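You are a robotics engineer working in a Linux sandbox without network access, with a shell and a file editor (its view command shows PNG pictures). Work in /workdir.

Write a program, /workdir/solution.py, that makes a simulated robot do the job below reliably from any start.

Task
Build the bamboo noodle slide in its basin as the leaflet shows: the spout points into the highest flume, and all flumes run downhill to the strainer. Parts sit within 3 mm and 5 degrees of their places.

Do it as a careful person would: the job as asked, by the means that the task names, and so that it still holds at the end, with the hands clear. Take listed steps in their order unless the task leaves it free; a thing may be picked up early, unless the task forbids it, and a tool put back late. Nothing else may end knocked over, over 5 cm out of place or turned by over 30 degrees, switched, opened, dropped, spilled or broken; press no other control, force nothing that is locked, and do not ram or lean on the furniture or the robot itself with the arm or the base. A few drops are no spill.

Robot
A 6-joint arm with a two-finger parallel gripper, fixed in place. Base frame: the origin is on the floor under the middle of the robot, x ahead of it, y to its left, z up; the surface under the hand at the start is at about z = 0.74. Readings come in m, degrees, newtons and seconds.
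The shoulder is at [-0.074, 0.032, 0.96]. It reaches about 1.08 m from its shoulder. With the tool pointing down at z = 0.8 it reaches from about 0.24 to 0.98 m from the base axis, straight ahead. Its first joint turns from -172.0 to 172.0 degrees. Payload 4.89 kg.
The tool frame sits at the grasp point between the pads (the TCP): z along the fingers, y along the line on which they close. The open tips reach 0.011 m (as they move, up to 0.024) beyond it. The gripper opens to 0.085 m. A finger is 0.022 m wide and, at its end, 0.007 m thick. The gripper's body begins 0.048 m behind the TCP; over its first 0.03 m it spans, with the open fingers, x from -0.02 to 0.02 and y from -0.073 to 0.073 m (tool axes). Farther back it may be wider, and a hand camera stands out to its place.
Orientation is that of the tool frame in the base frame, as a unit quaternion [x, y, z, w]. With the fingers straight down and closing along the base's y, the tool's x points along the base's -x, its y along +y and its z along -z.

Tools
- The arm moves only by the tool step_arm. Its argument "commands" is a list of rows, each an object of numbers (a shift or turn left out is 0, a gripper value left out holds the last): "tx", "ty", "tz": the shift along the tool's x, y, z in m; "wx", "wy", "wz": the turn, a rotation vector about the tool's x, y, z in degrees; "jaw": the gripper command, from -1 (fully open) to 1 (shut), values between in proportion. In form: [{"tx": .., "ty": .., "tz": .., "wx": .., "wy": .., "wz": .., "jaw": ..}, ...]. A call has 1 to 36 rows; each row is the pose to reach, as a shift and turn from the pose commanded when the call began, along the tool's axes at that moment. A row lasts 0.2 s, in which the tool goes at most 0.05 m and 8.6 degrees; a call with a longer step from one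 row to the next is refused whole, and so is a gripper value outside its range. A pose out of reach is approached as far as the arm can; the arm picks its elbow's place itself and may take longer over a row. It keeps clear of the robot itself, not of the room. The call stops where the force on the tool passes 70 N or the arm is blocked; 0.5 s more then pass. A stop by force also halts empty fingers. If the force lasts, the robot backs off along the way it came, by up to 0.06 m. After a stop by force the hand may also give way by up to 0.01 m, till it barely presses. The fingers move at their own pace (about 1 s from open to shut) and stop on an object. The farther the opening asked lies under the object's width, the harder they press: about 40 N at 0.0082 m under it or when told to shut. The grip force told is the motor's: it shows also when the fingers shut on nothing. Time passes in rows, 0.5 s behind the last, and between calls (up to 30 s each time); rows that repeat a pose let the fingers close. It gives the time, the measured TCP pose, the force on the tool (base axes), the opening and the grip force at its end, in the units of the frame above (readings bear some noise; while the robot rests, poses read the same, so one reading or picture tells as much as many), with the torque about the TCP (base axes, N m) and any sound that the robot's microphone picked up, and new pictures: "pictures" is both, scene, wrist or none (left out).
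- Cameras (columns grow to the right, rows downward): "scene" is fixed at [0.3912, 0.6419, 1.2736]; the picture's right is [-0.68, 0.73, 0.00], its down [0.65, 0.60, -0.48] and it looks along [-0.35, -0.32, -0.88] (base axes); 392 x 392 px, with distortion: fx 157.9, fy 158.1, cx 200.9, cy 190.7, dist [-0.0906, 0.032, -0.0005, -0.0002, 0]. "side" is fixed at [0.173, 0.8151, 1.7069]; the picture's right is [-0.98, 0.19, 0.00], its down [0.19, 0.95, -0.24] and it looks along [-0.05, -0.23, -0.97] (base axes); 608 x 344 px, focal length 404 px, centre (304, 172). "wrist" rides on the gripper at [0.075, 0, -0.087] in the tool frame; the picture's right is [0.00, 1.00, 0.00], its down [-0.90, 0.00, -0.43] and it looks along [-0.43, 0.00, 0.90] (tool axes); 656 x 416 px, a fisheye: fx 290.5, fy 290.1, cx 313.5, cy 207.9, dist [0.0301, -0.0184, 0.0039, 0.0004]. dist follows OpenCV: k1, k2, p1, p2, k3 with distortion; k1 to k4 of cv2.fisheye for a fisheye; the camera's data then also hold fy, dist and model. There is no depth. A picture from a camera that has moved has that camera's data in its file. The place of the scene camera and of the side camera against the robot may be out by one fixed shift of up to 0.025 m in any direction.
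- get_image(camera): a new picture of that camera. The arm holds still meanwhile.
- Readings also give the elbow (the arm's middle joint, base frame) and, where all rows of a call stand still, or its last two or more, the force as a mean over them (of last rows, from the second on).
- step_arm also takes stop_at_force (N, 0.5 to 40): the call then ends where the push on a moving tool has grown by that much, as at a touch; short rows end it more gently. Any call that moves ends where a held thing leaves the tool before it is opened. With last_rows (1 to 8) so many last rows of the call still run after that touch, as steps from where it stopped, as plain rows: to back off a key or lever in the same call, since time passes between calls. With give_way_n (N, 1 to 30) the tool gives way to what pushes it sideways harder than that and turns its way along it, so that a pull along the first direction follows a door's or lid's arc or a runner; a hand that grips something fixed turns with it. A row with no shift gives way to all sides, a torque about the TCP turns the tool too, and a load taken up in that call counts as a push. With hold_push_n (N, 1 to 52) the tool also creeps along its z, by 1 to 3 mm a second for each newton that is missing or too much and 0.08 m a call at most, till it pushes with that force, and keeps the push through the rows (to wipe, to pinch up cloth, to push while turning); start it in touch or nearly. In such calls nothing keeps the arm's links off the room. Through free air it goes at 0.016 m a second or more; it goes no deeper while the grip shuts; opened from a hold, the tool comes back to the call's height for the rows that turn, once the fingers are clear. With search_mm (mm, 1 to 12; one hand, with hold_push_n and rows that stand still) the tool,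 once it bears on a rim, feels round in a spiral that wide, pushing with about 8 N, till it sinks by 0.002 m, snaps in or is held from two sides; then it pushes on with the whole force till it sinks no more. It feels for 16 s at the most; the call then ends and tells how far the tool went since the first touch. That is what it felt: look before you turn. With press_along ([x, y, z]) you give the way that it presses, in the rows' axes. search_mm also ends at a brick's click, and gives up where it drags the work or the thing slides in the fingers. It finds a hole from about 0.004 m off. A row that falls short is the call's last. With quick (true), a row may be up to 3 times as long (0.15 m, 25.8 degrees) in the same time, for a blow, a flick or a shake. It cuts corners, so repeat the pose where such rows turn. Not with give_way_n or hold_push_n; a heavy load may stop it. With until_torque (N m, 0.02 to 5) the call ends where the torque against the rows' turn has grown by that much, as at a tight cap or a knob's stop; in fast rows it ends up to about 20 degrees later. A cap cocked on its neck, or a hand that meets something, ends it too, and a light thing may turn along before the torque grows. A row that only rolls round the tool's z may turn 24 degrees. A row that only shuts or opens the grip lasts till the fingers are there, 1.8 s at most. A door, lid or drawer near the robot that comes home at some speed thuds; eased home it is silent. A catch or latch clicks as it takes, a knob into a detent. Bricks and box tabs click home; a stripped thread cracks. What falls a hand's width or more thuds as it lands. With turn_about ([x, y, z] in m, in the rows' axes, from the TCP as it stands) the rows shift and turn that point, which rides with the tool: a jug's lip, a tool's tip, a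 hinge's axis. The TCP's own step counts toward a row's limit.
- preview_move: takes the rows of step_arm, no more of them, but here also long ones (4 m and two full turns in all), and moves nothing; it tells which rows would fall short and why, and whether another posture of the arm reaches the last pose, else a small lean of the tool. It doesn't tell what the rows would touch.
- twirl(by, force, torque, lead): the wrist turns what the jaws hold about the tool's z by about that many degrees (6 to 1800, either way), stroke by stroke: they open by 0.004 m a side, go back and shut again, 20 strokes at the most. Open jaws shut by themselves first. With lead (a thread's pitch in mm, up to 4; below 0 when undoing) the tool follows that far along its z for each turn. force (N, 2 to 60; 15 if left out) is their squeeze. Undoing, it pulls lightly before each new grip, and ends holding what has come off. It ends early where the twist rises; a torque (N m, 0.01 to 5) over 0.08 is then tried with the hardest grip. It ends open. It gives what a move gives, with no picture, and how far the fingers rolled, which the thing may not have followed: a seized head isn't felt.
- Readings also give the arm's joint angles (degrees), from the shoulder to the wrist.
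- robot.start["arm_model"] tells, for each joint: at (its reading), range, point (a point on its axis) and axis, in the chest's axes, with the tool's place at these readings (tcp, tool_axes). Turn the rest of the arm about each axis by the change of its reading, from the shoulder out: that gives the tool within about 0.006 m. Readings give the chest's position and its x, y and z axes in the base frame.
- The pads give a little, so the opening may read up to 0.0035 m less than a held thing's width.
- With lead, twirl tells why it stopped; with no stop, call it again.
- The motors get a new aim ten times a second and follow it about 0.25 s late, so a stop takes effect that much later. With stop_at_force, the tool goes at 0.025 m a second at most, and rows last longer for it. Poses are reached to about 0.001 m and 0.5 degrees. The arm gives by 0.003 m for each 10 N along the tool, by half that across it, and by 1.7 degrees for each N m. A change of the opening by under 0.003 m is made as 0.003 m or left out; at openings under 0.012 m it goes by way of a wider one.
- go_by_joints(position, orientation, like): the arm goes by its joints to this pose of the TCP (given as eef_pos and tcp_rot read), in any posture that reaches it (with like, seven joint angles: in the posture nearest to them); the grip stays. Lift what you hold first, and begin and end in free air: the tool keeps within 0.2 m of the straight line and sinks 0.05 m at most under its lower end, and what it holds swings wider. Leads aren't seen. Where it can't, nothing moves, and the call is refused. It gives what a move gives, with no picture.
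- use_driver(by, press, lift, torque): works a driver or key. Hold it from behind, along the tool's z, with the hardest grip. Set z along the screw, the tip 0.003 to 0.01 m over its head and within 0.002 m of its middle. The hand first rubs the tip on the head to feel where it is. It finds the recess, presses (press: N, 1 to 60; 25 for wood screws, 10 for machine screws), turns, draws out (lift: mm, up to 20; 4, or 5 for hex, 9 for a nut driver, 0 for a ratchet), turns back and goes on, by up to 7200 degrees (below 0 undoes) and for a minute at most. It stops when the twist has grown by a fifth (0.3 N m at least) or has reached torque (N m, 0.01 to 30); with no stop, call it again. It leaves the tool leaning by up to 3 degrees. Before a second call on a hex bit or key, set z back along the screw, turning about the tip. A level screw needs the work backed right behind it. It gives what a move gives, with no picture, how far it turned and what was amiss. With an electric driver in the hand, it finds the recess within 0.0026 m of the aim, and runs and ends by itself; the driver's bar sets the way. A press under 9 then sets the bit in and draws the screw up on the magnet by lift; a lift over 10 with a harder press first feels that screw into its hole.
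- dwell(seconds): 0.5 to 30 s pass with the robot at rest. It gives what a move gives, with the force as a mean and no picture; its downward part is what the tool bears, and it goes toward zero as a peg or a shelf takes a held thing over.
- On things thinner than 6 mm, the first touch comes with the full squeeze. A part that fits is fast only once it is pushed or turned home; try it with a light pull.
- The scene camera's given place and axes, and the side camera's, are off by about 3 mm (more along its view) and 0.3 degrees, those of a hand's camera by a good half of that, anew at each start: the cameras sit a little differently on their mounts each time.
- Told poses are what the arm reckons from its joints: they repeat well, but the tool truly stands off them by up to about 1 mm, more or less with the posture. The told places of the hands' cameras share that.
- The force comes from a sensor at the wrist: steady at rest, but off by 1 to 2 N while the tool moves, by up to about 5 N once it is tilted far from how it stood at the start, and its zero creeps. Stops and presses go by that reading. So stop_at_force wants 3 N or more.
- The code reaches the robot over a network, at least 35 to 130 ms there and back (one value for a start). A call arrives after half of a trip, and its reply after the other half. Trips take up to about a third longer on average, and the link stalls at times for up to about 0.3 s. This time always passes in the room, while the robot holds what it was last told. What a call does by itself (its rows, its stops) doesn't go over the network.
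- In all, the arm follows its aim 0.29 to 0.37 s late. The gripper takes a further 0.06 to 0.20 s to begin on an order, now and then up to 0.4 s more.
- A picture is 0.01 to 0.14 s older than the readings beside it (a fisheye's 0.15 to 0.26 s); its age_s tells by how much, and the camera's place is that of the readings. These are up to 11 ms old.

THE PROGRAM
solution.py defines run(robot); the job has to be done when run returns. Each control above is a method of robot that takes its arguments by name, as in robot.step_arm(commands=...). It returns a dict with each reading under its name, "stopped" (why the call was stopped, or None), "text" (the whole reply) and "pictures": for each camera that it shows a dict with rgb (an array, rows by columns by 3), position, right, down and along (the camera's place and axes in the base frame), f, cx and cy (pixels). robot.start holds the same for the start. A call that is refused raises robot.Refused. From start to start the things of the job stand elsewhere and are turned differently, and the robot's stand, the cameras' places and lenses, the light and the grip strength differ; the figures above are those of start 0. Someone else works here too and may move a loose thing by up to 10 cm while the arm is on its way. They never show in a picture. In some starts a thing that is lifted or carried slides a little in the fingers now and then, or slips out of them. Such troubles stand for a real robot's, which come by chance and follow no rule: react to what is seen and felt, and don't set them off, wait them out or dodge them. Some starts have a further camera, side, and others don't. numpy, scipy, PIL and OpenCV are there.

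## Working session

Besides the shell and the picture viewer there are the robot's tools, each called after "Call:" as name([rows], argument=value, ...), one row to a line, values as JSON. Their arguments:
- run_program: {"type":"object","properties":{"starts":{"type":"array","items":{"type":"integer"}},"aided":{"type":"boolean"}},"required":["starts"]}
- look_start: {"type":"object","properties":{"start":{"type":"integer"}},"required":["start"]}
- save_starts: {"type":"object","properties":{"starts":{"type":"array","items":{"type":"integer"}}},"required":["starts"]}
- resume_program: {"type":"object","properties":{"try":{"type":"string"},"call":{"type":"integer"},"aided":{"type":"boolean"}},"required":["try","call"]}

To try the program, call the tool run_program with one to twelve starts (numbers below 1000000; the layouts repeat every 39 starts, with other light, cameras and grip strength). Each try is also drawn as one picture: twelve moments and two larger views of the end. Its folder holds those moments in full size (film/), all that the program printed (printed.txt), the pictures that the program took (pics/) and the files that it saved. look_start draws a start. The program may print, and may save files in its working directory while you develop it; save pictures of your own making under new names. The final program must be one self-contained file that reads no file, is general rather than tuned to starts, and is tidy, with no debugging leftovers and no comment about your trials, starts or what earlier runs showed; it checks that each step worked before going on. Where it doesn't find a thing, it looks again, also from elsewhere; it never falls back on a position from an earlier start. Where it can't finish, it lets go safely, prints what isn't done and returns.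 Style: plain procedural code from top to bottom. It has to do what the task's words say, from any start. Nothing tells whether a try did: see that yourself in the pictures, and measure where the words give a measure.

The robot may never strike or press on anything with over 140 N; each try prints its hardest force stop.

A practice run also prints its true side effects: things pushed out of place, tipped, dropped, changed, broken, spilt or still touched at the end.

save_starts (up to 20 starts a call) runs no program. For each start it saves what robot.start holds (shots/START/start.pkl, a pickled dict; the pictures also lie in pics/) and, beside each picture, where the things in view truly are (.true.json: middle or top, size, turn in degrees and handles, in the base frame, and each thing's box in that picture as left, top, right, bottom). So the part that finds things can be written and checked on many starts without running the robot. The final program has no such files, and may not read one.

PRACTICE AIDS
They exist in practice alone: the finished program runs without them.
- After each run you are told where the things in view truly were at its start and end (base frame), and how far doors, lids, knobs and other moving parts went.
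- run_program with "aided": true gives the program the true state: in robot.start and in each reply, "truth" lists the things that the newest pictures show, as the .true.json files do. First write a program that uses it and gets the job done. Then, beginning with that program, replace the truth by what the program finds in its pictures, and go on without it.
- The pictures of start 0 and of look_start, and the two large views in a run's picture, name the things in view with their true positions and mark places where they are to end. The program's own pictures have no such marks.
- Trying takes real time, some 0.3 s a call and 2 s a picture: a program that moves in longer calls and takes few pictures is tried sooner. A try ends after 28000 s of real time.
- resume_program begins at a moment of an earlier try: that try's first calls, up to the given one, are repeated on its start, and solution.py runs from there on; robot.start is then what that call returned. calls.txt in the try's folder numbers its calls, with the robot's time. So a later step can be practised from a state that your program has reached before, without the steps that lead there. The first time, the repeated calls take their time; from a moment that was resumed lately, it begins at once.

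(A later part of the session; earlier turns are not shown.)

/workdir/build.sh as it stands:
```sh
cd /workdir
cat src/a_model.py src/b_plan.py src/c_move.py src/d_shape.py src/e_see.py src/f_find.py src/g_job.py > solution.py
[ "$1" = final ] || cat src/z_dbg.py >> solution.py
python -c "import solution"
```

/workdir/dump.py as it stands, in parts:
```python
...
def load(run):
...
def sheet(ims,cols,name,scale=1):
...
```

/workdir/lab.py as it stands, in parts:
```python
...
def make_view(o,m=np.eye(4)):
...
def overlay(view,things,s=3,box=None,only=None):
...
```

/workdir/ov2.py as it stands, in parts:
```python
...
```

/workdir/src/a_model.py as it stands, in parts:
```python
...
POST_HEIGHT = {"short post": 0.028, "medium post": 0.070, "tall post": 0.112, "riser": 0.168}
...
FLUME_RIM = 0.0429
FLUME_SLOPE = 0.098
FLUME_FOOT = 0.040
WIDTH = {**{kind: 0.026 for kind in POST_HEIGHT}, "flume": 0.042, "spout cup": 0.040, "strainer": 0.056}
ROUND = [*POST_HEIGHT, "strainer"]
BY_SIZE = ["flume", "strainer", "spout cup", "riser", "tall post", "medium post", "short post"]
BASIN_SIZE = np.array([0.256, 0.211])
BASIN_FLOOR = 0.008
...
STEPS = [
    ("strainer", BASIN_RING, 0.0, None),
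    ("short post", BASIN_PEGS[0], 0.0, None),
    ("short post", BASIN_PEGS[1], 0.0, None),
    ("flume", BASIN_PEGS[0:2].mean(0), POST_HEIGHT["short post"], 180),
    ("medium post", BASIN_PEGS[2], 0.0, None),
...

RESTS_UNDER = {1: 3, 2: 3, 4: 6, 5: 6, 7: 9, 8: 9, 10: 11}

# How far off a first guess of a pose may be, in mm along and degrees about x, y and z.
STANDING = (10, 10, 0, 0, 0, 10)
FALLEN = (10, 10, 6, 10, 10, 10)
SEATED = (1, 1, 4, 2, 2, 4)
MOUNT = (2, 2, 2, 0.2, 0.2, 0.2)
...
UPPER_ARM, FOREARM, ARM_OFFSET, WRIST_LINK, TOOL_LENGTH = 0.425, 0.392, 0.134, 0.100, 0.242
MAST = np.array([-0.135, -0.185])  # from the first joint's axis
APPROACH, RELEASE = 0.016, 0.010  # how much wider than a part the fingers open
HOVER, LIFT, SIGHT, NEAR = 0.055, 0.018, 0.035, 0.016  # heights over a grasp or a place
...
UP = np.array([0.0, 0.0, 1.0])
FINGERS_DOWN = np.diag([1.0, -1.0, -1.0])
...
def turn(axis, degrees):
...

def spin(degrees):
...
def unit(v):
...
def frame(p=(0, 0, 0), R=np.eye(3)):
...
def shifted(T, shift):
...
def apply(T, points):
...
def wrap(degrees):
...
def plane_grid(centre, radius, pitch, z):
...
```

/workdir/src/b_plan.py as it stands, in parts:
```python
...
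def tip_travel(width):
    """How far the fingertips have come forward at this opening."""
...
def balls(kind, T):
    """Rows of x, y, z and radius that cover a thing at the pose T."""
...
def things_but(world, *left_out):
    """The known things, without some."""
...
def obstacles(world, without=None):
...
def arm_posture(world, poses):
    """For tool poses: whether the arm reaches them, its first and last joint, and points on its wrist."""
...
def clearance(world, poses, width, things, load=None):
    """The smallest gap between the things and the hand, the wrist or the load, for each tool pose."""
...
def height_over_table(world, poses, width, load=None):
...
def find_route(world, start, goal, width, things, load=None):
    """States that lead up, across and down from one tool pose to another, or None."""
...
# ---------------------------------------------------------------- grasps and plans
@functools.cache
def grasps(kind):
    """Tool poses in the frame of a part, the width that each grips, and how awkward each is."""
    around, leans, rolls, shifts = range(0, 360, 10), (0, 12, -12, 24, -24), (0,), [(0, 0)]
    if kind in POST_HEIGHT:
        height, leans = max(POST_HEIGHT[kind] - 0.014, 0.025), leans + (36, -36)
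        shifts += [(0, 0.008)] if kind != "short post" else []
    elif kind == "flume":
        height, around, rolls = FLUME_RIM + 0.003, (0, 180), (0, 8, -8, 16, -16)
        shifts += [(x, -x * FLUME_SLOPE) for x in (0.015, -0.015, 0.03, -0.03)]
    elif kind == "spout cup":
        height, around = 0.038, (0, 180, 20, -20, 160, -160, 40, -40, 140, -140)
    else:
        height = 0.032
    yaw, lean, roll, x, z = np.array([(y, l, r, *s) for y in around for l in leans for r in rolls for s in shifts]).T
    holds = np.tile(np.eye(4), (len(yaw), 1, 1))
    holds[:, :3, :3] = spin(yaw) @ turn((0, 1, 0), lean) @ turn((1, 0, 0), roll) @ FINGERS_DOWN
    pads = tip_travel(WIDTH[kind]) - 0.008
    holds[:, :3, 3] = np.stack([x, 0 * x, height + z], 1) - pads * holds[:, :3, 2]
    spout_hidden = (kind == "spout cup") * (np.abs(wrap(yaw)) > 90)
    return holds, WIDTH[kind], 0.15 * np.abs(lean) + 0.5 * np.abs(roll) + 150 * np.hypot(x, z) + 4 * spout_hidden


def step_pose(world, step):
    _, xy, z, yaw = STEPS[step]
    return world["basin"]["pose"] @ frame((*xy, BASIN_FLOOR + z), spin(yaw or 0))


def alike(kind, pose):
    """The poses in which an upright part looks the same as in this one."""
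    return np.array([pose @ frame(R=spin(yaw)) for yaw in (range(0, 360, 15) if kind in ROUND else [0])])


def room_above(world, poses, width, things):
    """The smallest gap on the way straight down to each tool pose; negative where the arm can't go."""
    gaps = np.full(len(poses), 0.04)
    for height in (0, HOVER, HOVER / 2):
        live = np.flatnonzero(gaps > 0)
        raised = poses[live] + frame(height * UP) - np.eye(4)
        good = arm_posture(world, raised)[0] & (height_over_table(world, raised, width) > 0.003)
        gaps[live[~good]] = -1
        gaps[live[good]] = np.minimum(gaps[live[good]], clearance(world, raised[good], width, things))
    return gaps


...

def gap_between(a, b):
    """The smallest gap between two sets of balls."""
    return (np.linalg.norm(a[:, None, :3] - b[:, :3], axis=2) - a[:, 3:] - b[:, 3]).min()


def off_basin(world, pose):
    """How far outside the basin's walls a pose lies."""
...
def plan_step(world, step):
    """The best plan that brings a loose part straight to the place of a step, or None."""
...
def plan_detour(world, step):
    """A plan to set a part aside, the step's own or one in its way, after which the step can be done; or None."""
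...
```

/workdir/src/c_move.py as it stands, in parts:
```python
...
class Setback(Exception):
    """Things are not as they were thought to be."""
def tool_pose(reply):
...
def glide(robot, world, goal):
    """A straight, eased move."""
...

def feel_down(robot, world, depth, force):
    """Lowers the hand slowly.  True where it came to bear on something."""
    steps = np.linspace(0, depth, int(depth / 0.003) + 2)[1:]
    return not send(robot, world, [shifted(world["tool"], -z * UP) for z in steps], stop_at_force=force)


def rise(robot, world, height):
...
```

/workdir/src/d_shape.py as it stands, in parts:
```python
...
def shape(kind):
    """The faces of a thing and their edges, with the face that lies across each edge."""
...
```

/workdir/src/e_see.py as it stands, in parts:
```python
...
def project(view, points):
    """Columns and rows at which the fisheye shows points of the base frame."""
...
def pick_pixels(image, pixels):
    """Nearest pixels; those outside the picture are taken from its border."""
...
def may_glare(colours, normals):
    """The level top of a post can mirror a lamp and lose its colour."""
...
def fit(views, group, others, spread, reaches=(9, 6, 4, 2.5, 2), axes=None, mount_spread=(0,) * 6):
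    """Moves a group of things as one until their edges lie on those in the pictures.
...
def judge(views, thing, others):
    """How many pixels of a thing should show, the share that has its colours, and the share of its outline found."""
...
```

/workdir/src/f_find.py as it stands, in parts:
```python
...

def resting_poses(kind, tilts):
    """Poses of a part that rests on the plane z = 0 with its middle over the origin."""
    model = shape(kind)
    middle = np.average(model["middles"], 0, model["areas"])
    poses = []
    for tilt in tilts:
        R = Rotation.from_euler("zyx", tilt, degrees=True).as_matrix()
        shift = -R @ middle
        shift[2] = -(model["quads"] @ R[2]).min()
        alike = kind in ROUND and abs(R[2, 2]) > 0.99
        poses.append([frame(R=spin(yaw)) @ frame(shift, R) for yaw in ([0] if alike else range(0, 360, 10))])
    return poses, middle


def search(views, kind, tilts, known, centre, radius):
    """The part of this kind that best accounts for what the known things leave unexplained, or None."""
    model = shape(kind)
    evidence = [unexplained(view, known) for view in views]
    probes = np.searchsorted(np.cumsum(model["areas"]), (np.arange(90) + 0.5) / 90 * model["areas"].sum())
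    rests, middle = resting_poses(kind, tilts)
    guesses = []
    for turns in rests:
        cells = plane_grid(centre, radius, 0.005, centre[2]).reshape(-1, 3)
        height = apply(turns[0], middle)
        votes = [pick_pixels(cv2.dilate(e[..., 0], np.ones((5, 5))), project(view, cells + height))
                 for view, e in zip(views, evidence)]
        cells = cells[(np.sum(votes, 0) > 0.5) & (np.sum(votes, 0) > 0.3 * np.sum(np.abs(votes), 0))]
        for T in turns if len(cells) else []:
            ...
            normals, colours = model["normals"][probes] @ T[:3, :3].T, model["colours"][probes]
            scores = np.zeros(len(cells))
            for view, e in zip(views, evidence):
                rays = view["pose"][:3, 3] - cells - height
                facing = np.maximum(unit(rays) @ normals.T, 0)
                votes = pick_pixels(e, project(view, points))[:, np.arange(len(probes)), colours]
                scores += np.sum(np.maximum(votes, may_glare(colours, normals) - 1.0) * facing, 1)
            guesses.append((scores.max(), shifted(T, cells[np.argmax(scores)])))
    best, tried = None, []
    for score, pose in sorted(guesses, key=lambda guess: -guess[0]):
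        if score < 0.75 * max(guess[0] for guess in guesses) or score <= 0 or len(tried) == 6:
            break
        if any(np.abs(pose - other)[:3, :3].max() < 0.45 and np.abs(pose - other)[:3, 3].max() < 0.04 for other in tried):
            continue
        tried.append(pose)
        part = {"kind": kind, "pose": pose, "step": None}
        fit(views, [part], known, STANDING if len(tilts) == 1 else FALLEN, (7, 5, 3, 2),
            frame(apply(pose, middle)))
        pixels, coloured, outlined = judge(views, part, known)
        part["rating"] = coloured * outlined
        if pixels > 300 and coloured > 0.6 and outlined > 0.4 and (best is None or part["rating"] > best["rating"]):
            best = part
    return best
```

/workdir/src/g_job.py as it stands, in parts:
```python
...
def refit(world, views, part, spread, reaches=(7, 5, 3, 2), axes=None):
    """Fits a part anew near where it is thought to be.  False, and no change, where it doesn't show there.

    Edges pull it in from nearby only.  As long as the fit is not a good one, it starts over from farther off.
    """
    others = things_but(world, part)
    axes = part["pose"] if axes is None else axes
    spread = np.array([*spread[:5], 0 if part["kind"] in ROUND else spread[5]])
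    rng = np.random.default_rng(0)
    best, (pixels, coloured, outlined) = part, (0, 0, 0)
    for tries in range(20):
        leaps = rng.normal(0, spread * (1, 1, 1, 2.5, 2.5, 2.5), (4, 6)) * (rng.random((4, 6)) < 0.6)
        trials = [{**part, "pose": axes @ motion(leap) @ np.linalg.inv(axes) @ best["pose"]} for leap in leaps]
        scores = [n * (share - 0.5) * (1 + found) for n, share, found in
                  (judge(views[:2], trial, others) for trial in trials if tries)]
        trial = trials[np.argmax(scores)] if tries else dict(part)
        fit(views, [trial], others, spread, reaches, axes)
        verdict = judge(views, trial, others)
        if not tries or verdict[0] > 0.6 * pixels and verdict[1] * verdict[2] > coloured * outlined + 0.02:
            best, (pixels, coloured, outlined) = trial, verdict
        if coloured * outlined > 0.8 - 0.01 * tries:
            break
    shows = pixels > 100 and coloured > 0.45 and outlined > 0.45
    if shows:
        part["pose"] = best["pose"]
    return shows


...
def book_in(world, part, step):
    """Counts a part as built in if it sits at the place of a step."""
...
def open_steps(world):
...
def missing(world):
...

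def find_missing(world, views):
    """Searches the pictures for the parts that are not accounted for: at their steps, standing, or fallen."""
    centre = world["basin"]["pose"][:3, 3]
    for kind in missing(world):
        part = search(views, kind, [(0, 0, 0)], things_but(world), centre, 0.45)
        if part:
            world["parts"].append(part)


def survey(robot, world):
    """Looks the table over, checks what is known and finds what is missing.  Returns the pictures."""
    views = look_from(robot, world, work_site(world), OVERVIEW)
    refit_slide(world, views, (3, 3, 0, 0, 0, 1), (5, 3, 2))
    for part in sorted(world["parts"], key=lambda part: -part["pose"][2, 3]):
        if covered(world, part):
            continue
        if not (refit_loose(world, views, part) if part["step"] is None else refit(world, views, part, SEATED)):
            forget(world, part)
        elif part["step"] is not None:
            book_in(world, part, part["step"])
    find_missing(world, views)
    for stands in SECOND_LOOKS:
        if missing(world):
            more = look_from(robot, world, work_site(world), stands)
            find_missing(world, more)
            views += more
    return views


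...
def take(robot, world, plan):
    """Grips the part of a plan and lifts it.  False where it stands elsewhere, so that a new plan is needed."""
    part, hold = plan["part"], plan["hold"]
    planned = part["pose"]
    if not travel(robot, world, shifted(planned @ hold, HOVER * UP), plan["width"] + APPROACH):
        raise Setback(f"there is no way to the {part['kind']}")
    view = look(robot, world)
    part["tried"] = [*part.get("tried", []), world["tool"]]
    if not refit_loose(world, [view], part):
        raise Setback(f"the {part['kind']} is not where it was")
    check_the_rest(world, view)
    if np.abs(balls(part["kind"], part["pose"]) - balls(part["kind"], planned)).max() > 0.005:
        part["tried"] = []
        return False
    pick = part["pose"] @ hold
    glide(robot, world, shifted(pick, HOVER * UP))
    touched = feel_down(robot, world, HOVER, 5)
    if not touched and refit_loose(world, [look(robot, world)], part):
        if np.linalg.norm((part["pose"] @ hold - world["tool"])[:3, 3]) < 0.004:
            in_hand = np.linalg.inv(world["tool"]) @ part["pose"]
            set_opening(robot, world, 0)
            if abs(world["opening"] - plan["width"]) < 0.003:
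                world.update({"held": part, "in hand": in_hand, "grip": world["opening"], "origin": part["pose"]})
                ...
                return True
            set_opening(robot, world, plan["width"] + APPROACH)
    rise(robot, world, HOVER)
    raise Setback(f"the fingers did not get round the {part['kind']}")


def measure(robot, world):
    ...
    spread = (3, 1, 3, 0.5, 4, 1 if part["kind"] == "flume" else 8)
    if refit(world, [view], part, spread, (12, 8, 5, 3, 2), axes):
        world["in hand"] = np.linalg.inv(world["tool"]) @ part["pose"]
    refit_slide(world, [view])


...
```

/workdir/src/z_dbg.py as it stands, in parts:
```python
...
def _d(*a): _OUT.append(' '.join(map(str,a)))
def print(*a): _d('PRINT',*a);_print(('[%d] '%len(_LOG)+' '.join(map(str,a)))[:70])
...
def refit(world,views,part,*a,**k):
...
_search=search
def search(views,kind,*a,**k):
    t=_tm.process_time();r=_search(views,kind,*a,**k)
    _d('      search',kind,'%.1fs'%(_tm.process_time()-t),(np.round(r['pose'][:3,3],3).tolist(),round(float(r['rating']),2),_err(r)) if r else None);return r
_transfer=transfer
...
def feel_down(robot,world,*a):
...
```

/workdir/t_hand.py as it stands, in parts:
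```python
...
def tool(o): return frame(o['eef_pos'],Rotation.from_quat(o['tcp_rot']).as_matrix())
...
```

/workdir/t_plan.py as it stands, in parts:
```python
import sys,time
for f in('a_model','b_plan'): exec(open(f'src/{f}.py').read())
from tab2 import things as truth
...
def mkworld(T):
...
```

```bash
cd /workdir; python ov2.py 014_start24:156,014_start24:158,014_start24:164,014_start6:190,014_start6:192,014_start6:198 3 4 240,120,390,300; awk '/^STEP 7/{f=1} /^STEP 8/{f=0} f' runs/014_start6/dbg.txt | grep -E "refit|depth|slide" | cut -c1-140 | sed 's/^ *//' | sed -n 3,22p
```

```text
refit tall post True 4009 0.89 0.88 d [-0.3, -0.6, 0.4, 0.2, -0.5, 0.0] err [-0.6, -0.4, 0.3]  tilt 1/0.4
slide 14071 0.99 0.74 [-0.1, -0.1, -0.3] err [-1.6, -0.2, 0.0] -1.1 tilt 0/0.0 
refit tall post True 3139 0.87 0.85 d [0.8, -3.6, -0.9, -2.1, -0.7, 0.0] err [-0.3, -3.7, -0.9]  tilt 1/2.2
slide 13720 0.99 0.77 [-0.1, -0.1, 0.0] err [-1.7, -0.1, 0.0] -1.1 tilt 0/0.0 
depth [0.3, 0.4, 12.3] nudge [0. 0. 0.]
depth [0.5, 0.6, 12.3] nudge [0. 0. 0.]
refit tall post True 2881 0.87 0.86 d [-0.6, -10.4, 1.7, -4.6, 0.7, 0.0] err [-4.3, -10.8, 1.5]  tilt 2/4.6
slide 15064 0.99 0.76 [0.3, 0.3, 0.0] err [-1.5, -0.4, 0.0] -1.1 tilt 0/0.0 
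depth [0.5, 0.2, 13.9] nudge [0. 0. 0.]
depth [0.6, 0.6, 13.8] nudge [0. 0. 0.]
refit tall post True 2728 0.85 0.85 d [-1.2, 2.8, -0.0, 0.9, 0.4, 0.0] err [-2.3, -2.8, 0.5]  tilt 5/1.1
slide 16809 0.99 0.75 [0.0, -0.3, 0.1] err [-1.7, -0.4, 0.0] -1.0 tilt 0/0.0 
depth [1.9, 0.2, 13.5] nudge [2. 0. 0.]
depth [2.0, 0.4, 13.4] nudge [2. 0. 0.]
refit tall post True 2896 0.87 0.83 d [0.1, 0.6, -0.2, -0.0, -0.0, -0.0] err [-2.7, -3.1, 1.2]  tilt 3/0.2
slide 16104 1.00 0.74 [-0.1, -0.2, -0.0] err [-1.9, -0.3, 0.0] -1.1 tilt 0/0.0 
depth [-2.2, -0.4, 13.0] nudge [-2.  0.  0.]
depth [-2.2, -0.3, 13.0] nudge [-2.  0.  0.]
refit tall post True 2780 0.88 0.87 d [-0.5, 1.6, 0.4, 0.7, 0.2, 0.0] err [-1.8, -1.0, 1.1]  tilt 3/1.1
slide 16357 1.00 0.72 [-0.2, 0.2, 0.0] err [-2.7, -0.1, 0.0] -1.1 tilt 0/0.0 
```

View /workdir/v/s.png

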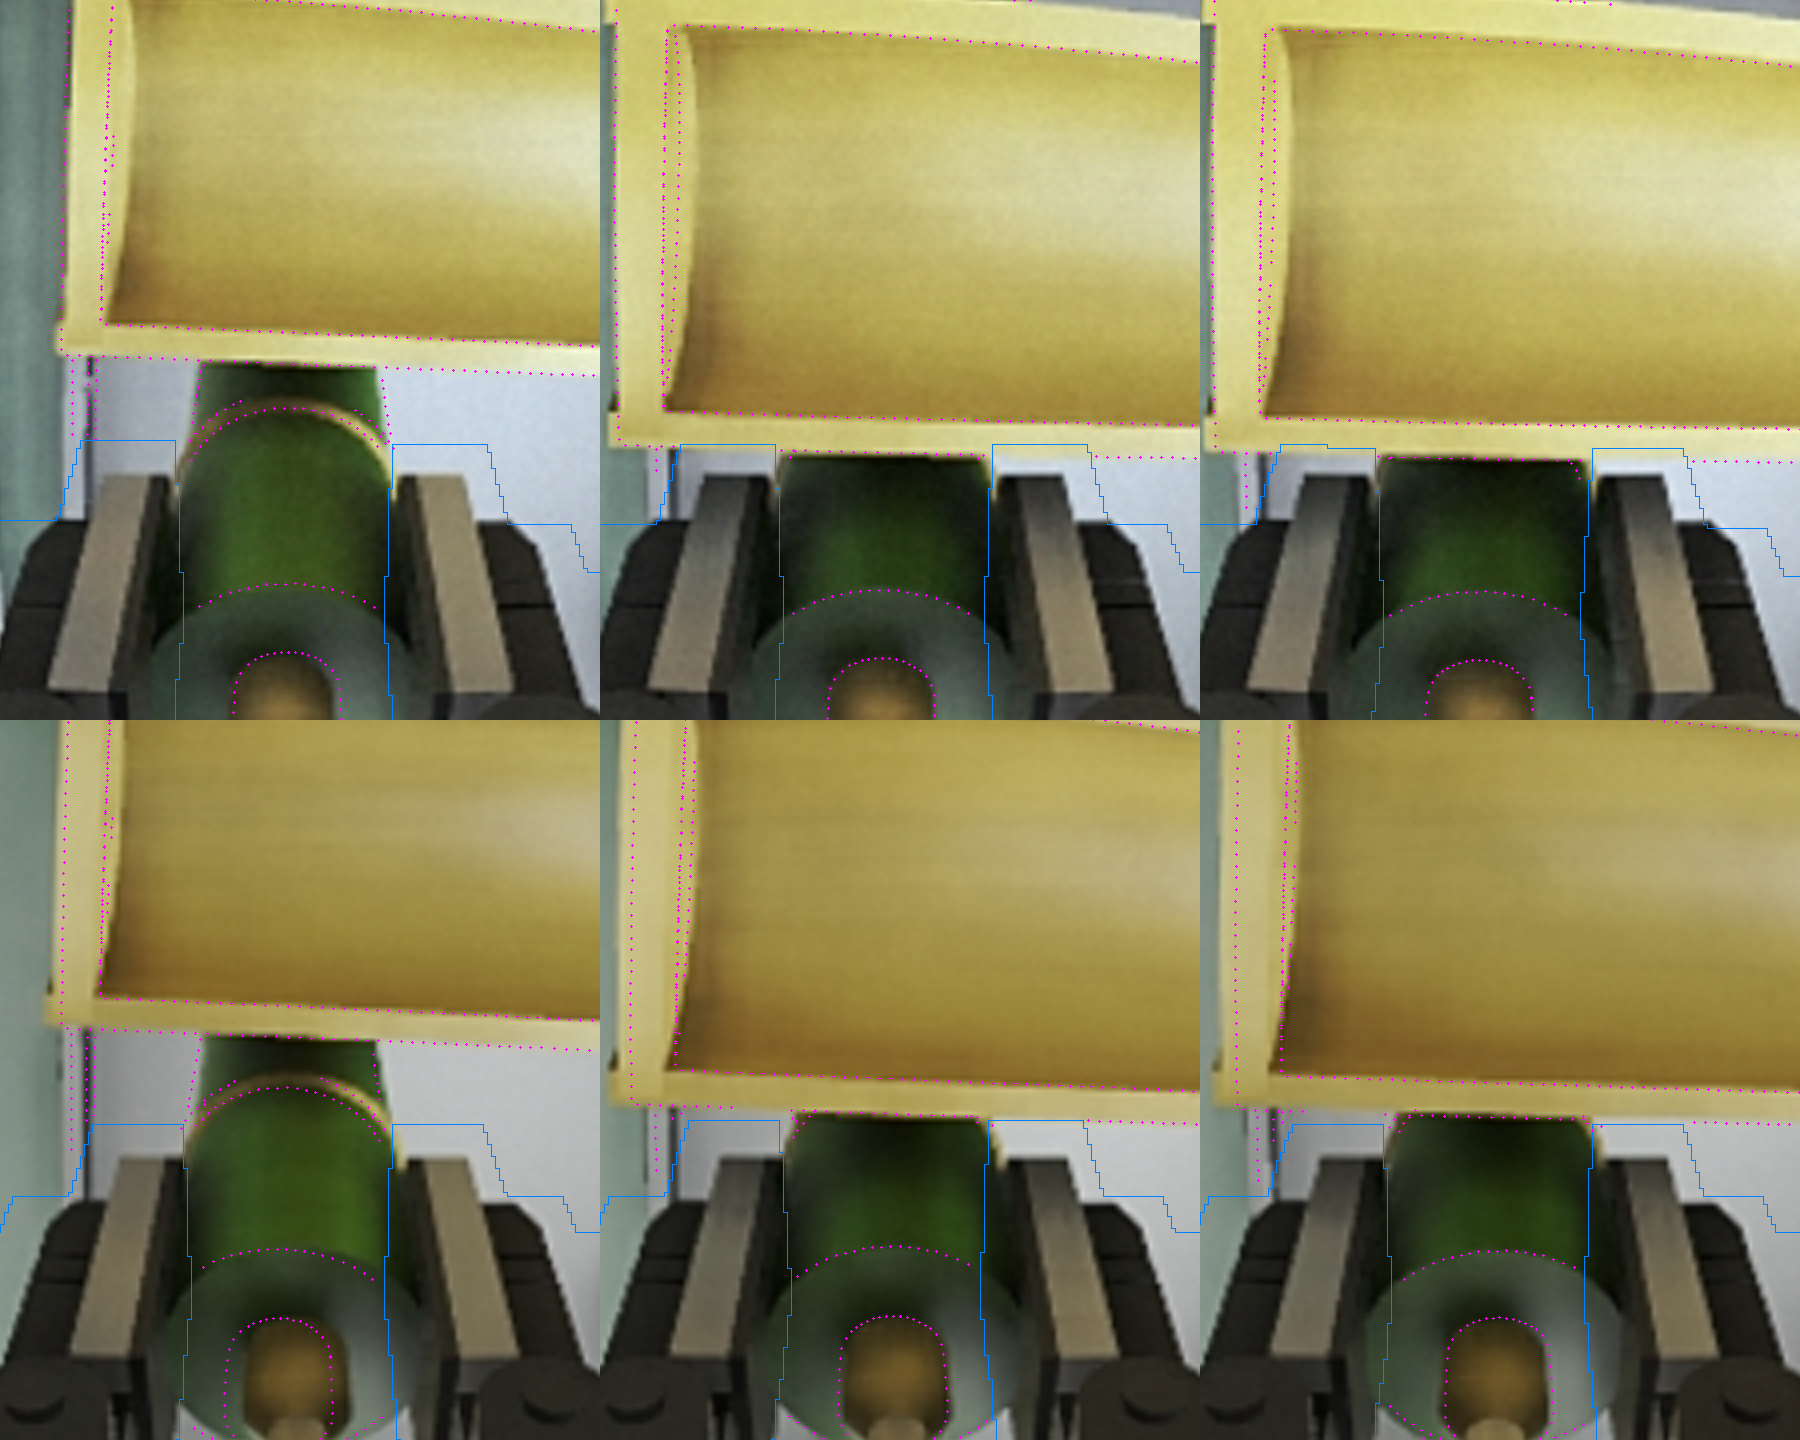

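```bash
cd /workdir; cat > t_doubt.py <<'E'
from lab import *
import glob,collections
R=collections.defaultdict(list)
for d in sorted(glob.glob('runs/014_*'))[int(sys.argv[1])::2]:
    L=pickle.load(open(d+'/log.pkl','rb'))
    for i,o in enumerate(L):
        if not o['tag'].startswith('look<measure'):continue
        p=o['pictures']['wrist'];p['rgb']=cv2.imdecode(p['rgb'],1);w=o['world'];v=make_view(o,w['mount']);w['tool']=tool_pose(o)
        part=w['held'];part['pose']=w['tool']@w['in hand'];p0=part['pose']
        closing, axis = w["tool"][:3, 1], part["pose"][:3, 2]
        axis = unit(axis - closing * (axis @ closing))
        pads = apply(w["tool"], (tip_travel(w["grip"]) - 0.008) * UP)
        axes = frame(pads, np.column_stack([np.cross(closing, axis), closing, axis]))
        spread = (3, 1, 3, 0.5, 4, 1 if part["kind"] == "flume" else 8 if part['kind']=='spout cup' else 0)
        sg=fit([v],[part],things_but(w,part),spread,(12,8,5,3,2),axes)[1]
        m=np.linalg.inv(axes)@part['pose']@np.linalg.inv(p0)@axes
        R[part['kind'],open_steps(w)[0]].append(np.r_[sg,np.linalg.norm((part['pose']-p0)[:3,3])*1000,Rotation.from_matrix(m[:3,:3]).as_rotvec(degrees=True)[1]])
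        p['rgb']=None
pickle.dump(dict(R),open(f'/tmp/d{sys.argv[1]}.pkl','wb'))
E
(python t_doubt.py 0 & python t_doubt.py 1; wait); python - <<'E'
import pickle,numpy as np
A,B=[pickle.load(open(f'/tmp/d{i}.pkl','rb')) for i in(0,1)]
for k in sorted(set(A)|set(B),key=lambda k:k[1]):
    v=np.array(A.get(k,[])+B.get(k,[]))
    print(k,len(v),'sig tilt',np.percentile(v[:,4],[10,50,75,90,100]).round(2),'move',np.percentile(v[:,6],[50,90,100]).round(1),'dtilt',np.percentile(np.abs(v[:,7]),[50,90,100]).round(1))
E
```

```text
('strainer', 0) 22 sig tilt [0.19 0.21 0.23 0.24 0.29] move [0.5 1.6 2.2] dtilt [0.1 0.3 0.4]
('short post', 1) 24 sig tilt [0.47 0.52 0.52 0.58 0.62] move [0.6 1.2 1.5] dtilt [0.2 0.4 0.5]
('short post', 2) 23 sig tilt [0.48 0.56 0.64 0.7  0.84] move [0.5 1.3 2.5] dtilt [0.3 0.5 3.1]
('tall post', 2) 2 sig tilt [0.22 0.23 0.23 0.23 0.23] move [0.9 1.3 1.3] dtilt [0.1 0.1 0.1]
('flume', 3) 24 sig tilt [0.27 0.34 0.39 0.43 0.48] move [0.7 2.  5.2] dtilt [0.1 0.3 7.1]
('medium post', 4) 23 sig tilt [0.42 0.46 1.1  1.17 1.25] move [1.  1.8 2.6] dtilt [0.3 0.9 1.2]
('medium post', 5) 23 sig tilt [0.29 0.33 0.35 0.37 0.41] move [0.5 1.1 1.3] dtilt [0.1 0.2 0.3]
('flume', 6) 22 sig tilt [0.28 0.42 0.44 0.49 0.52] move [0.9 2.4 2.8] dtilt [0.1 0.3 0.9]
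('tall post', 7) 41 sig tilt [0.52 1.11 1.46 2.19 3.19] move [0.8 2.7 7.8] dtilt [0.2 1.  3.2]
('tall post', 8) 20 sig tilt [0.2  0.22 0.23 0.24 0.25] move [0.4 0.8 1.3] dtilt [0.1 0.2 0.4]
('flume', 9) 20 sig tilt [0.26 0.28 0.3  0.34 0.39] move [0.6 1.2 1.9] dtilt [0.1 0.2 0.4]
('riser', 10) 22 sig tilt [0.33 0.38 0.4  0.43 0.48] move [0.5 1.  2.4] dtilt [0.1 0.2 1. ]
('spout cup', 11) 21 sig tilt [0.17 0.19 0.2  0.21 0.22] move [0.5 1.2 2.3] dtilt [0.2 0.4 0.7]
```

```bash
cd /workdir; python - <<'E'
def sub(p,a,b):
    s=open(p).read();assert s.count(a)==1,(p,a,s.count(a));open(p,'w').write(s.replace(a,b))
A,B,C,F,G=[f'src/{f}.py' for f in('a_model','b_plan','c_move','f_find','g_job')]
sub(A,'''FLUME_FOOT = 0.040
''','''FLUME_FOOT = 0.040
FLUME_WALL = -0.0735  # the closed upper end
''')
sub(A,'''RESTS_UNDER = {1: 3, 2: 3, 4: 6, 5: 6, 7: 9, 8: 9, 10: 11}
''','''RESTS_UNDER = {1: 3, 2: 3, 4: 6, 5: 6, 7: 9, 8: 9, 10: 11}

# How a part rests when it has tipped over: turns about z, y and x.
TIPPED = {**{kind: [(0, 90, 0)] for kind in ROUND}, "flume": [(0, 0, 78), (0, 0, -78)],
          "spout cup": [(73, 90, 0), (-73, 90, 0)]}
''')
sub(A,'''MAST = np.array''','''CAMERA = np.array([0.075, 0, -0.087])
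MAST = np.array''')
s=open(B).read()
i=s.index('@functools.cache\ndef grasps');j=s.index('def step_pose')
s=s[:i]+'''@functools.cache
def grasps(kind, tipped):
    """Tool poses in the frame of a part, the width that they grip, and how awkward each is.

    A part that has tipped over is taken with the fingertips and at a slant, so that the hand can stand it up.
    """
    around, leans, rolls, shifts = range(0, 360, 10), (0, 12, -12, 24, -24), (0,), [(0, 0)]
    width, bite = WIDTH[kind], 0.019  # the fingertips reach that far past the spot
    if tipped:
        leans, bite = (35, -35, 45, -45, 55, -55), 0.010
        if kind in POST_HEIGHT:
            spot, bite = frame((POST_HEIGHT[kind] - 0.012) * UP), 0.003
            shifts += [(0, -0.02)] if kind != "short post" else []
        elif kind == "flume":
            spot = frame(FLUME_RIM * UP, turn((0, 1, 0), np.degrees(FLUME_SLOPE))) @ frame((FLUME_WALL, 0, 0))
            around, leans, width = (90, -90), (20, -20, 28, -28, 36, -36), 0.004
        else:
            spot = frame((0.027 if kind == "strainer" else 0.043) * UP)
    elif kind in POST_HEIGHT:
        spot, leans = frame(max(POST_HEIGHT[kind] - 0.014, 0.025) * UP), leans + (36, -36)
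        shifts += [(0, 0.008)] if kind != "short post" else []
    elif kind == "flume":
        spot, around, rolls = frame((FLUME_RIM + 0.003) * UP), (0, 180), (0, 8, -8, 16, -16)
        shifts += [(x, -x * FLUME_SLOPE) for x in (0.015, -0.015, 0.03, -0.03)]
    elif kind == "spout cup":
        spot, around = frame(0.038 * UP), (0, 180, 20, -20, 160, -160, 40, -40, 140, -140)
    else:
        spot = frame(0.032 * UP)
    yaw, lean, roll, x, z = np.array([(y, l, r, *s) for y in around for l in leans for r in rolls for s in shifts]).T
    holds = np.tile(np.eye(4), (len(yaw), 1, 1))
    holds[:, :3, :3] = spin(yaw) @ turn((0, 1, 0), lean) @ turn((1, 0, 0), roll) @ FINGERS_DOWN
    holds[:, :3, 3] = np.stack([x, 0 * x, z], 1) - (tip_travel(width) + 0.011 - bite) * holds[:, :3, 2]
    spout_hidden = (kind == "spout cup") * (np.abs(wrap(yaw)) > 90)
    return spot @ holds, width, 0.15 * np.abs(lean) + 0.5 * np.abs(roll) + 150 * np.hypot(x, z) + 4 * spout_hidden


'''+s[j:]
i=s.index('def room_above');j=s.index('def gap_between')
s=s[:i]+'''def room_above(world, poses, width, things, way=UP):
    """The smallest gap on the straight way down to each tool pose; negative where the arm can't go."""
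    gaps = np.full(len(poses), 0.04)
    for height in (0, HOVER, HOVER / 2):
        live = np.flatnonzero(gaps > 0)
        raised = poses.copy()
        raised[:, :3, 3] += height * way
        raised = raised[live]
        good = arm_posture(world, raised)[0] & (height_over_table(world, raised, width) > 0.003)
        gaps[live[~good]] = -1
        gaps[live[good]] = np.minimum(gaps[live[good]], clearance(world, raised[good], width, things))
    return gaps


def sight_line(place, goal, things):
    """How far the things keep from the camera's line of sight to the foot of a part that hovers over its goal."""
    line = np.linspace(goal[:3, 3], apply(place, CAMERA), 16)[3:] + NEAR * UP
    return gap_between(np.c_[line, np.zeros(len(line))], things)


def best_goal(world, goals, hold, width, things, tool):
    """The goal with most room, the best sight and the least turn from a tool pose, and its merit; or None."""
    places = goals @ hold
    room = room_above(world, places, width + RELEASE, things)
    merits = 1000 * np.minimum(room, 0.008)
    merits -= 0.01 * np.abs(arm_posture(world, places)[2] - arm_posture(world, tool[None])[2])
    merits = [merit + 250 * np.clip(sight_line(place, goal, things), 0, 0.012) if gap > 0.002 else -np.inf
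              for merit, place, goal, gap in zip(merits, places, goals, room)]
    return (goals[np.argmax(merits)], max(merits)) if room.max() > 0.002 else None


def plan_transfer(world, part, goals):
    """The best way to hold a part so as to take it and set it down at one of the goals, or None."""
    things = obstacles(world, part)
    tipped = part["pose"][2, 2] < 0.7
    holds, width, awkward = grasps(part["kind"], tipped)
    picks = part["pose"] @ holds
    ways = -picks[:, :3, 2] if tipped else np.tile(UP, (len(picks), 1))
    gaps = room_above(world, picks, width + APPROACH, things, ways)
    merits = 1000 * np.minimum(gaps, 0.010) - awkward - 0.005 * np.abs(arm_posture(world, picks)[2])
    merits -= 100 * tipped * np.abs(picks[:, 2, 1])  # the fingers should close level
    for tried in part.get("tried", []):  # another side is worth a try where one has failed
        merits -= 5 * (np.sum(picks[:, :3, :3] * tried[:3, :3], (1, 2)) > 2.7)
    plans = []
    for i in [i for i in np.argsort(-merits) if gaps[i] > 0.002]:
        best = best_goal(world, goals, holds[i], width, things, picks[i])
        if best:
            plans.append({"part": part, "hold": holds[i], "way": ways[i], "width": width, "goals": goals,
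                          "goal": best[0], "merit": merits[i] + best[1]})
        if len(plans) == 30:
            break
    for plan in sorted(plans, key=lambda plan: -plan["merit"]):
        pick, place = part["pose"] @ plan["hold"], plan["goal"] @ plan["hold"]
        load = balls(part["kind"], np.linalg.inv(plan["hold"]))
        hover = shifted(pick, HOVER * plan["way"])
        if (find_route(world, shifted(pick, LIFT * UP), shifted(place, SIGHT * UP), width, things, load)
                and find_route(world, world["tool"], hover, width + APPROACH, obstacles(world))):
            return plan
    return None


'''+s[j:]
open(B,'w').write(s)
sub(C,'''def feel_down(robot, world, depth, force):''','''def feel_down(robot, world, depth, force, way=UP):''')
sub(C,'''-z * UP) for z in steps''','''-z * way) for z in steps''')
# search
sub(F,'''def search(views, kind, tilts, known, centre, radius):
    """The part of this kind that best accounts for what the known things leave unexplained, or None."""
    model = shape(kind)
''','''def search(world, views, kind, tilt):
    """The part of this kind and tilt that best accounts for what the known things leave unexplained, or None."""
    model, known = shape(kind), things_but(world)
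''')
s=open(F).read()
i=s.index('def resting_poses');j=s.index('def search')
s=s[:i]+s[j:]
i=s.index('    rests, middle = resting_poses');j=s.index('    best, tried = None, []')
s=s[:i]+'''    middle = np.average(model["middles"], 0, model["areas"])
    R = Rotation.from_euler("zyx", tilt, degrees=True).as_matrix()
    height = (R[2] @ middle - (model["quads"] @ R[2]).min()) * UP
    cells = plane_grid((0, 0), 0.45, 0.005, 0).reshape(-1, 3)
    cells[np.all(np.abs(cells[:, :2]) < BASIN_SIZE / 2, axis=1), 2] = BASIN_FLOOR
    cells = apply(world["basin"]["pose"], cells) + height
    votes = [pick_pixels(cv2.dilate(e[..., 0], np.ones((5, 5))), project(view, cells))
             for view, e in zip(views, evidence)]
    cells = cells[(np.sum(votes, 0) > 0.5) & (np.sum(votes, 0) > 0.3 * np.sum(np.abs(votes), 0))]
    guesses = []
    for yaw in [] if len(cells) == 0 else range(0, 360, 10) if any(tilt) or kind not in ROUND else [0]:
        T = frame(R=spin(yaw) @ R) @ frame(-middle)
        points = cells[:, None] + apply(T, model["middles"][probes])
        normals, colours = model["normals"][probes] @ T[:3, :3].T, model["colours"][probes]
        scores = np.zeros(len(cells))
        for view, e in zip(views, evidence):
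            facing = np.maximum(unit(view["pose"][:3, 3] - cells) @ normals.T, 0)
            votes = pick_pixels(e, project(view, points))[:, np.arange(len(probes)), colours]
            scores += np.sum(np.maximum(votes, may_glare(colours, normals) - 1.0) * facing, 1)
        guesses.append((scores.max(), shifted(T, cells[np.argmax(scores)])))
'''+s[j:]
s=s.replace('''        fit(views, [part], known, STANDING if len(tilts) == 1 else FALLEN, (7, 5, 3, 2),
            frame(apply(pose, middle)))
''','''        fit(views, [part], known, FALLEN if any(tilt) else STANDING, (7, 5, 3, 2), frame(apply(pose, middle)))
''')
open(F,'w').write(s)
s=open(G).read()
i=s.index('def find_missing');j=s.index('def survey')
s=s[:i]+'''def find_missing(world, views):
    """Searches the pictures for the parts that are not accounted for: standing, tipped over or at their steps."""
    for kind in missing(world):
        finds = [search(world, views, kind, (0, 0, 0))]
        steps = [step for step in open_steps(world) if STEPS[step][0] == kind]
        if world["kit area"] is not None:
            finds += [search(world, views, kind, tilt) for tilt in TIPPED[kind]]
            finds += [rated(world, views, kind, step_pose(world, step)) for step in steps]
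        part = max(filter(None, finds), key=lambda part: part["rating"], default=None)
        if part:
            world["parts"].append(part)
            any(book_in(world, part, step) for step in steps)


'''+s[j:]
s=s.replace('''        fit(views, [trial], others, spread, reaches, axes)
''','''        trial["doubt"] = fit(views, [trial], others, spread, reaches, axes)[1]
''').replace('''        part["pose"] = best["pose"]
    return shows
''','''        part.update(best, rating=coloured * outlined)
    return shows


def rated(world, views, kind, pose):
    """A part of this kind near a pose, if the pictures show one there; else None."""
    part = {"kind": kind, "pose": pose, "step": None}
    return part if refit(world, views, part, SEATED) else None
''')
s=s.replace('''    part, hold = plan["part"], plan["hold"]
''','''    part, hold, way = plan["part"], plan["hold"], plan["way"]
''').replace('''shifted(planned @ hold, HOVER * UP)''','''shifted(planned @ hold, HOVER * way)''').replace('''    pick = part["pose"] @ hold
    glide(robot, world, shifted(pick, HOVER * UP))
    touched = feel_down(robot, world, HOVER, 5)
''','''    hover = shifted(part["pose"] @ hold, HOVER * way)
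    glide(robot, world, hover)
    touched = feel_down(robot, world, HOVER, 5, way)
''').replace('''    rise(robot, world, HOVER)
    raise Setback(f"the fingers did''','''    glide(robot, world, hover)
    raise Setback(f"the fingers did''').replace('''    if refit(world, [view], part, spread, (12, 8, 5, 3, 2), axes):
        world["in hand"] = np.linalg.inv(world["tool"]) @ part["pose"]
''','''    if refit(world, [view], part, spread, (12, 8, 5, 3, 2), axes) and part["doubt"][4] < 0.9:
        world["in hand"] = np.linalg.inv(world["tool"]) @ part["pose"]
    part["pose"] = world["tool"] @ world["in hand"]
''')
open(G,'w').write(s)
sub('src/z_dbg.py','''def search(views,kind,*a,**k):
    t=_tm.process_time();r=_search(views,kind,*a,**k)
    _d('      search',kind,''','''def search(world,views,kind,tilt):
    t=_tm.process_time();r=_search(world,views,kind,tilt)
    _d('      search',kind,tilt if any(tilt) else '',''')
E
sh build.sh; cat t_plan.py; cat t_find.py | head -30; python - <<'E'
import pickle
L=pickle.load(open('/workdir/runs/014_start6/log.pkl','rb'))
for o in L[255:275]:
    if o.get('truth'): print([t for t in o['truth'] if 'tall' in t['name']][:2]);break
E
```

```text
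import sys,time
for f in('a_model','b_plan'): exec(open(f'src/{f}.py').read())
from tab2 import things as truth
NAMES={'short':'short post','medium':'medium post','tall':'tall post','riser':'riser','flume':'flume','cup':'spout cup','strainer':'strainer','basin':'basin','leaflet':'leaflet'}
def conv(t):
    k=[v for n,v in NAMES.items() if n in t['name']][0]
    R=spin(t['yaw']);p=np.array(t['centre']);p[2]=t['foot_top_z'][0]
    if k=='spout cup':p=p-R[:,0]*.0145
    if k=='leaflet':p=p-R[:,1]*.0965
    return dict(kind=k,pose=frame(p,R),step=None)
def mkworld(T):
    T=[conv(t) for t in T]
    w=dict(shoulder=np.array([.06,0,.96]),table=.74)
    w['basin']=[t for t in T if t['kind']=='basin'][0]
    w['parts']=[t for t in T if t['kind'] in WIDTH]
    L=[t for t in T if t['kind']=='leaflet']
    B=w['basin']['pose'];y=heading(B[:3,0]);y=y if wrap(y)<0 else y+180
    if not L: L=[dict(kind='leaflet',pose=frame(B[:3,3]+spin(y)[:,1]*.135,spin(y)))]
    w['leaflet']=L[0];w['tool']=frame(B[:3,3]+UP*.3,spin(y-90)@FINGERS_DOWN)
    w['kit area']=cv2.convexHull(np.vstack([balls(t['kind'],t['pose'])[:,:2] for t in w['parts']+[w['basin']]]).astype(np.float32))
    return w
def play(w):
    out=[]
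    for i,(k,_,_,yaw) in enumerate(STEPS):
        for n in range(4):
            c=plan_step(w,i) or plan_detour(w,i)
            if not c:
                out.append(k+' FAIL');return out
            p=c['part'];lean=round(angle_between(-(p['pose']@c['hold'])[:3,2],UP));p['pose']=c['goal'];p['step']=c['step'];w['tool']=shifted(c['goal']@c['hold'],UP*HOVER)
            if c['step'] is None: out.append('[aside %s]'%p['kind'])
            else: out.append('%d'%c['merit']+('/%d'%lean if lean else ''));break
    return out
if __name__=='__main__':
  for s in map(int,sys.argv[1:]) if sys.argv[1:] else range(39):
    w=mkworld(truth(s));t0=time.time()
    print(s,' '.join(play(w)),'%.0fs'%(time.time()-t0),flush=True)
from lab import *
import lab
from tab2 import things as truth
def err(t,T):
    c=min([u for u in T if u['kind']==t['kind']],key=lambda u:np.linalg.norm((u['pose']-t['pose'])[:3,3]))
    return np.round((t['pose']-c['pose'])[:3,3]*1000,1).tolist(),round(float(wrap(heading(t['pose'][:3,0])-heading(c['pose'][:3,0]))),1)
if __name__=='__main__':
  out=[]
  for s in range(39):
    o=pickle.load(open(f'shots/{s}/start.pkl','rb'));T=[conv(t) for t in truth(s)];v=make_view(o)
    B=[t for t in T if t['kind']=='basin'][0]['pose'];y=heading(B[:3,0]);y=y if wrap(y)<0 else y+180;F=np.linalg.inv(frame(B[:3,3],spin(y)))
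    h=where_posts_show(o['pictures']['scene'],.74)
    t0=time.time();g=sorted([round(float(a),2) for a,_ in basin_guesses(v,.74)])[::-1][:2];b=find_basin([v],.74)
    l=find_leaflet([v],b) if b else None
    print(s,np.round(apply(F,h)[:2]*100).astype(int) if h is not None else None,g,(err(b,T),round(judge([v],b,[])[2],2)) if b else None,(err(l,T) if any(t['kind']=='leaflet' for t in T) else 'L') if l else None)
[{'name': 'tall bamboo post', 'centre': [0.199, 0.32, 0.753], 'size': [0.026, 0.026, 0.123], 'yaw': -141.0, 'tilt': 90, 'foot_top_z': [0.737, 0.769]}, {'name': 'tall bamboo post', 'centre': [0.306, 0.324, 0.801], 'size': [0.026, 0.026, 0.123], 'yaw': -92.0, 'tilt': 0, 'foot_top_z': [0.74, 0.863]}]
```

```bash
cd /workdir; cat > t_fall.py <<'E'
from t_plan import *
exec(open('src/d_shape.py').read())
import copy
def lie(w,p,rng):
    k=p['kind'];R=Rotation.from_euler('zyx',TIPPED[k][rng.integers(len(TIPPED[k]))],degrees=True).as_matrix()
    ob=obstacles(w,p)
    for _ in range(200):
        Rr=spin(rng.uniform(0,360))@R
        T=frame((*(p['pose'][:2,3]+rng.normal(0,.02,2)),.74-(shape(k)['quads']@Rr[2]).min()),Rr)
        b=balls(k,T)
        if gap_between(b,ob)>0 and all(off_basin(w,frame(x[:3]))>.01 for x in b):return T
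if __name__=='__main__':
  for s in map(int,sys.argv[1:]):
    rng=np.random.default_rng(s);w=mkworld(truth(s));out=[];t0=time.time()
    for i,(k,_,_,yaw) in enumerate(STEPS):
        for n in range(4):
            c=plan_step(w,i) or plan_detour(w,i)
            p=c['part']
            if c['step'] is not None:
                w2=copy.deepcopy(w);q=w2['parts'][[x is p for x in w['parts']].index(True)];T=lie(w2,q,rng)
                if T is not None:
                    q['pose']=T;w2['parts']=[x for x in w2['parts'] if x is q or x['kind']!=k or x['step'] is not None]+[{**x,'kind':x['kind']} for x in []]
                    t1=time.time();d=plan_step(w2,i);tag='D'
                    if not d:d=plan_detour(w2,i);tag='a' if d and d['part'] is q else 'o' if d else 'FAIL'
                    out.append(k[:2]+':'+tag+('(%.0fs)'%(time.time()-t1) if time.time()-t1>20 else ''))
            p['pose']=c['goal'];p['step']=c['step'];w['tool']=shifted(c['goal']@c['hold'],UP*HOVER)
            if c['step'] is not None:break
    print(s,' '.join(out),'%.0fs'%(time.time()-t0),flush=True)
E
(timeout 500 python t_fall.py 0 1 2 3 4 5 6 7 > /tmp/a0 2>&1 &
python - <<'E'
from lab import *
L=load('014_start6')
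P=[o for o in L[255:307] if o.get('pictures') and 'survey' in o['tag']]
w=P[4]['world'];V=[make_view(o,w['mount']) for o in P[:5]]
print(missing(w))
for tilt in [(0,0,0),(0,90,0)]:
    t=time.time();p=search(w,V,'tall post',tilt)
    print(tilt,time.time()-t,p and (p['rating'],apply(p['pose'],UP*.0615),p['pose'][:3,2]))
q={**p,'pose':p['pose']@frame(UP*.112,turn((0,1,0),180))};fit(V,[q],things_but(w),FALLEN,(7,5,3,2),frame(apply(q['pose'],UP*.06)));print('flipped',judge(V,q,things_but(w)),judge(V,p,things_but(w)))
w['parts'].append(p)
sheet([overlay(v,things_but(w),2,only=[p]) for v in V[:4]],2,'v/s.png',.6)
E
wait); cat /tmp/a0
```

```text
['tall post']
(0, 0, 0) 0.27571821212768555 None
(0, 90, 0) 1.2220046520233154 (np.float64(0.8198286681102054), array([0.19743247, 0.31946984, 0.75222515]), array([ 0.63058102, -0.77607585,  0.00859436]))
flipped (np.float32(5944.452), np.float32(0.8664462), np.float64(0.8322252425345275)) (np.float32(5845.911), np.float32(0.9014663), np.float64(0.9094390538969411))
0 st:D sh:FAIL sh:FAIL fl:D me:FAIL me:o fl:D ta:o ta:o fl:FAIL ri:FAIL sp:D 13s
1 st:D sh:FAIL sh:FAIL fl:FAIL me:FAIL me:FAIL fl:D ta:FAIL ta:FAIL fl:o ri:FAIL sp:FAIL 12s
2 st:FAIL sh:FAIL sh:o fl:o me:FAIL me:FAIL fl:FAIL ta:FAIL ta:FAIL fl:FAIL ri:FAIL sp:FAIL 16s
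3 st:FAIL sh:D sh:D fl:FAIL me:FAIL me:FAIL fl:D ta:o ta:D fl:D ri:FAIL sp:D 11s
4 st:D sh:FAIL sh:FAIL fl:FAIL me:D me:D fl:FAIL ta:o ta:FAIL fl:FAIL ri:FAIL sp:a 11s
5 st:D sh:o sh:o fl:FAIL me:o me:D fl:D ta:FAIL ta:o fl:FAIL ri:D sp:FAIL 16s
6 st:FAIL sh:FAIL sh:FAIL fl:FAIL me:D me:FAIL fl:FAIL ta:D ta:D fl:D ri:D sp:D 9s
7 st:D sh:o sh:FAIL fl:FAIL me:FAIL me:FAIL fl:D ta:o ta:FAIL fl:FAIL ri:FAIL sp:D 12s
```

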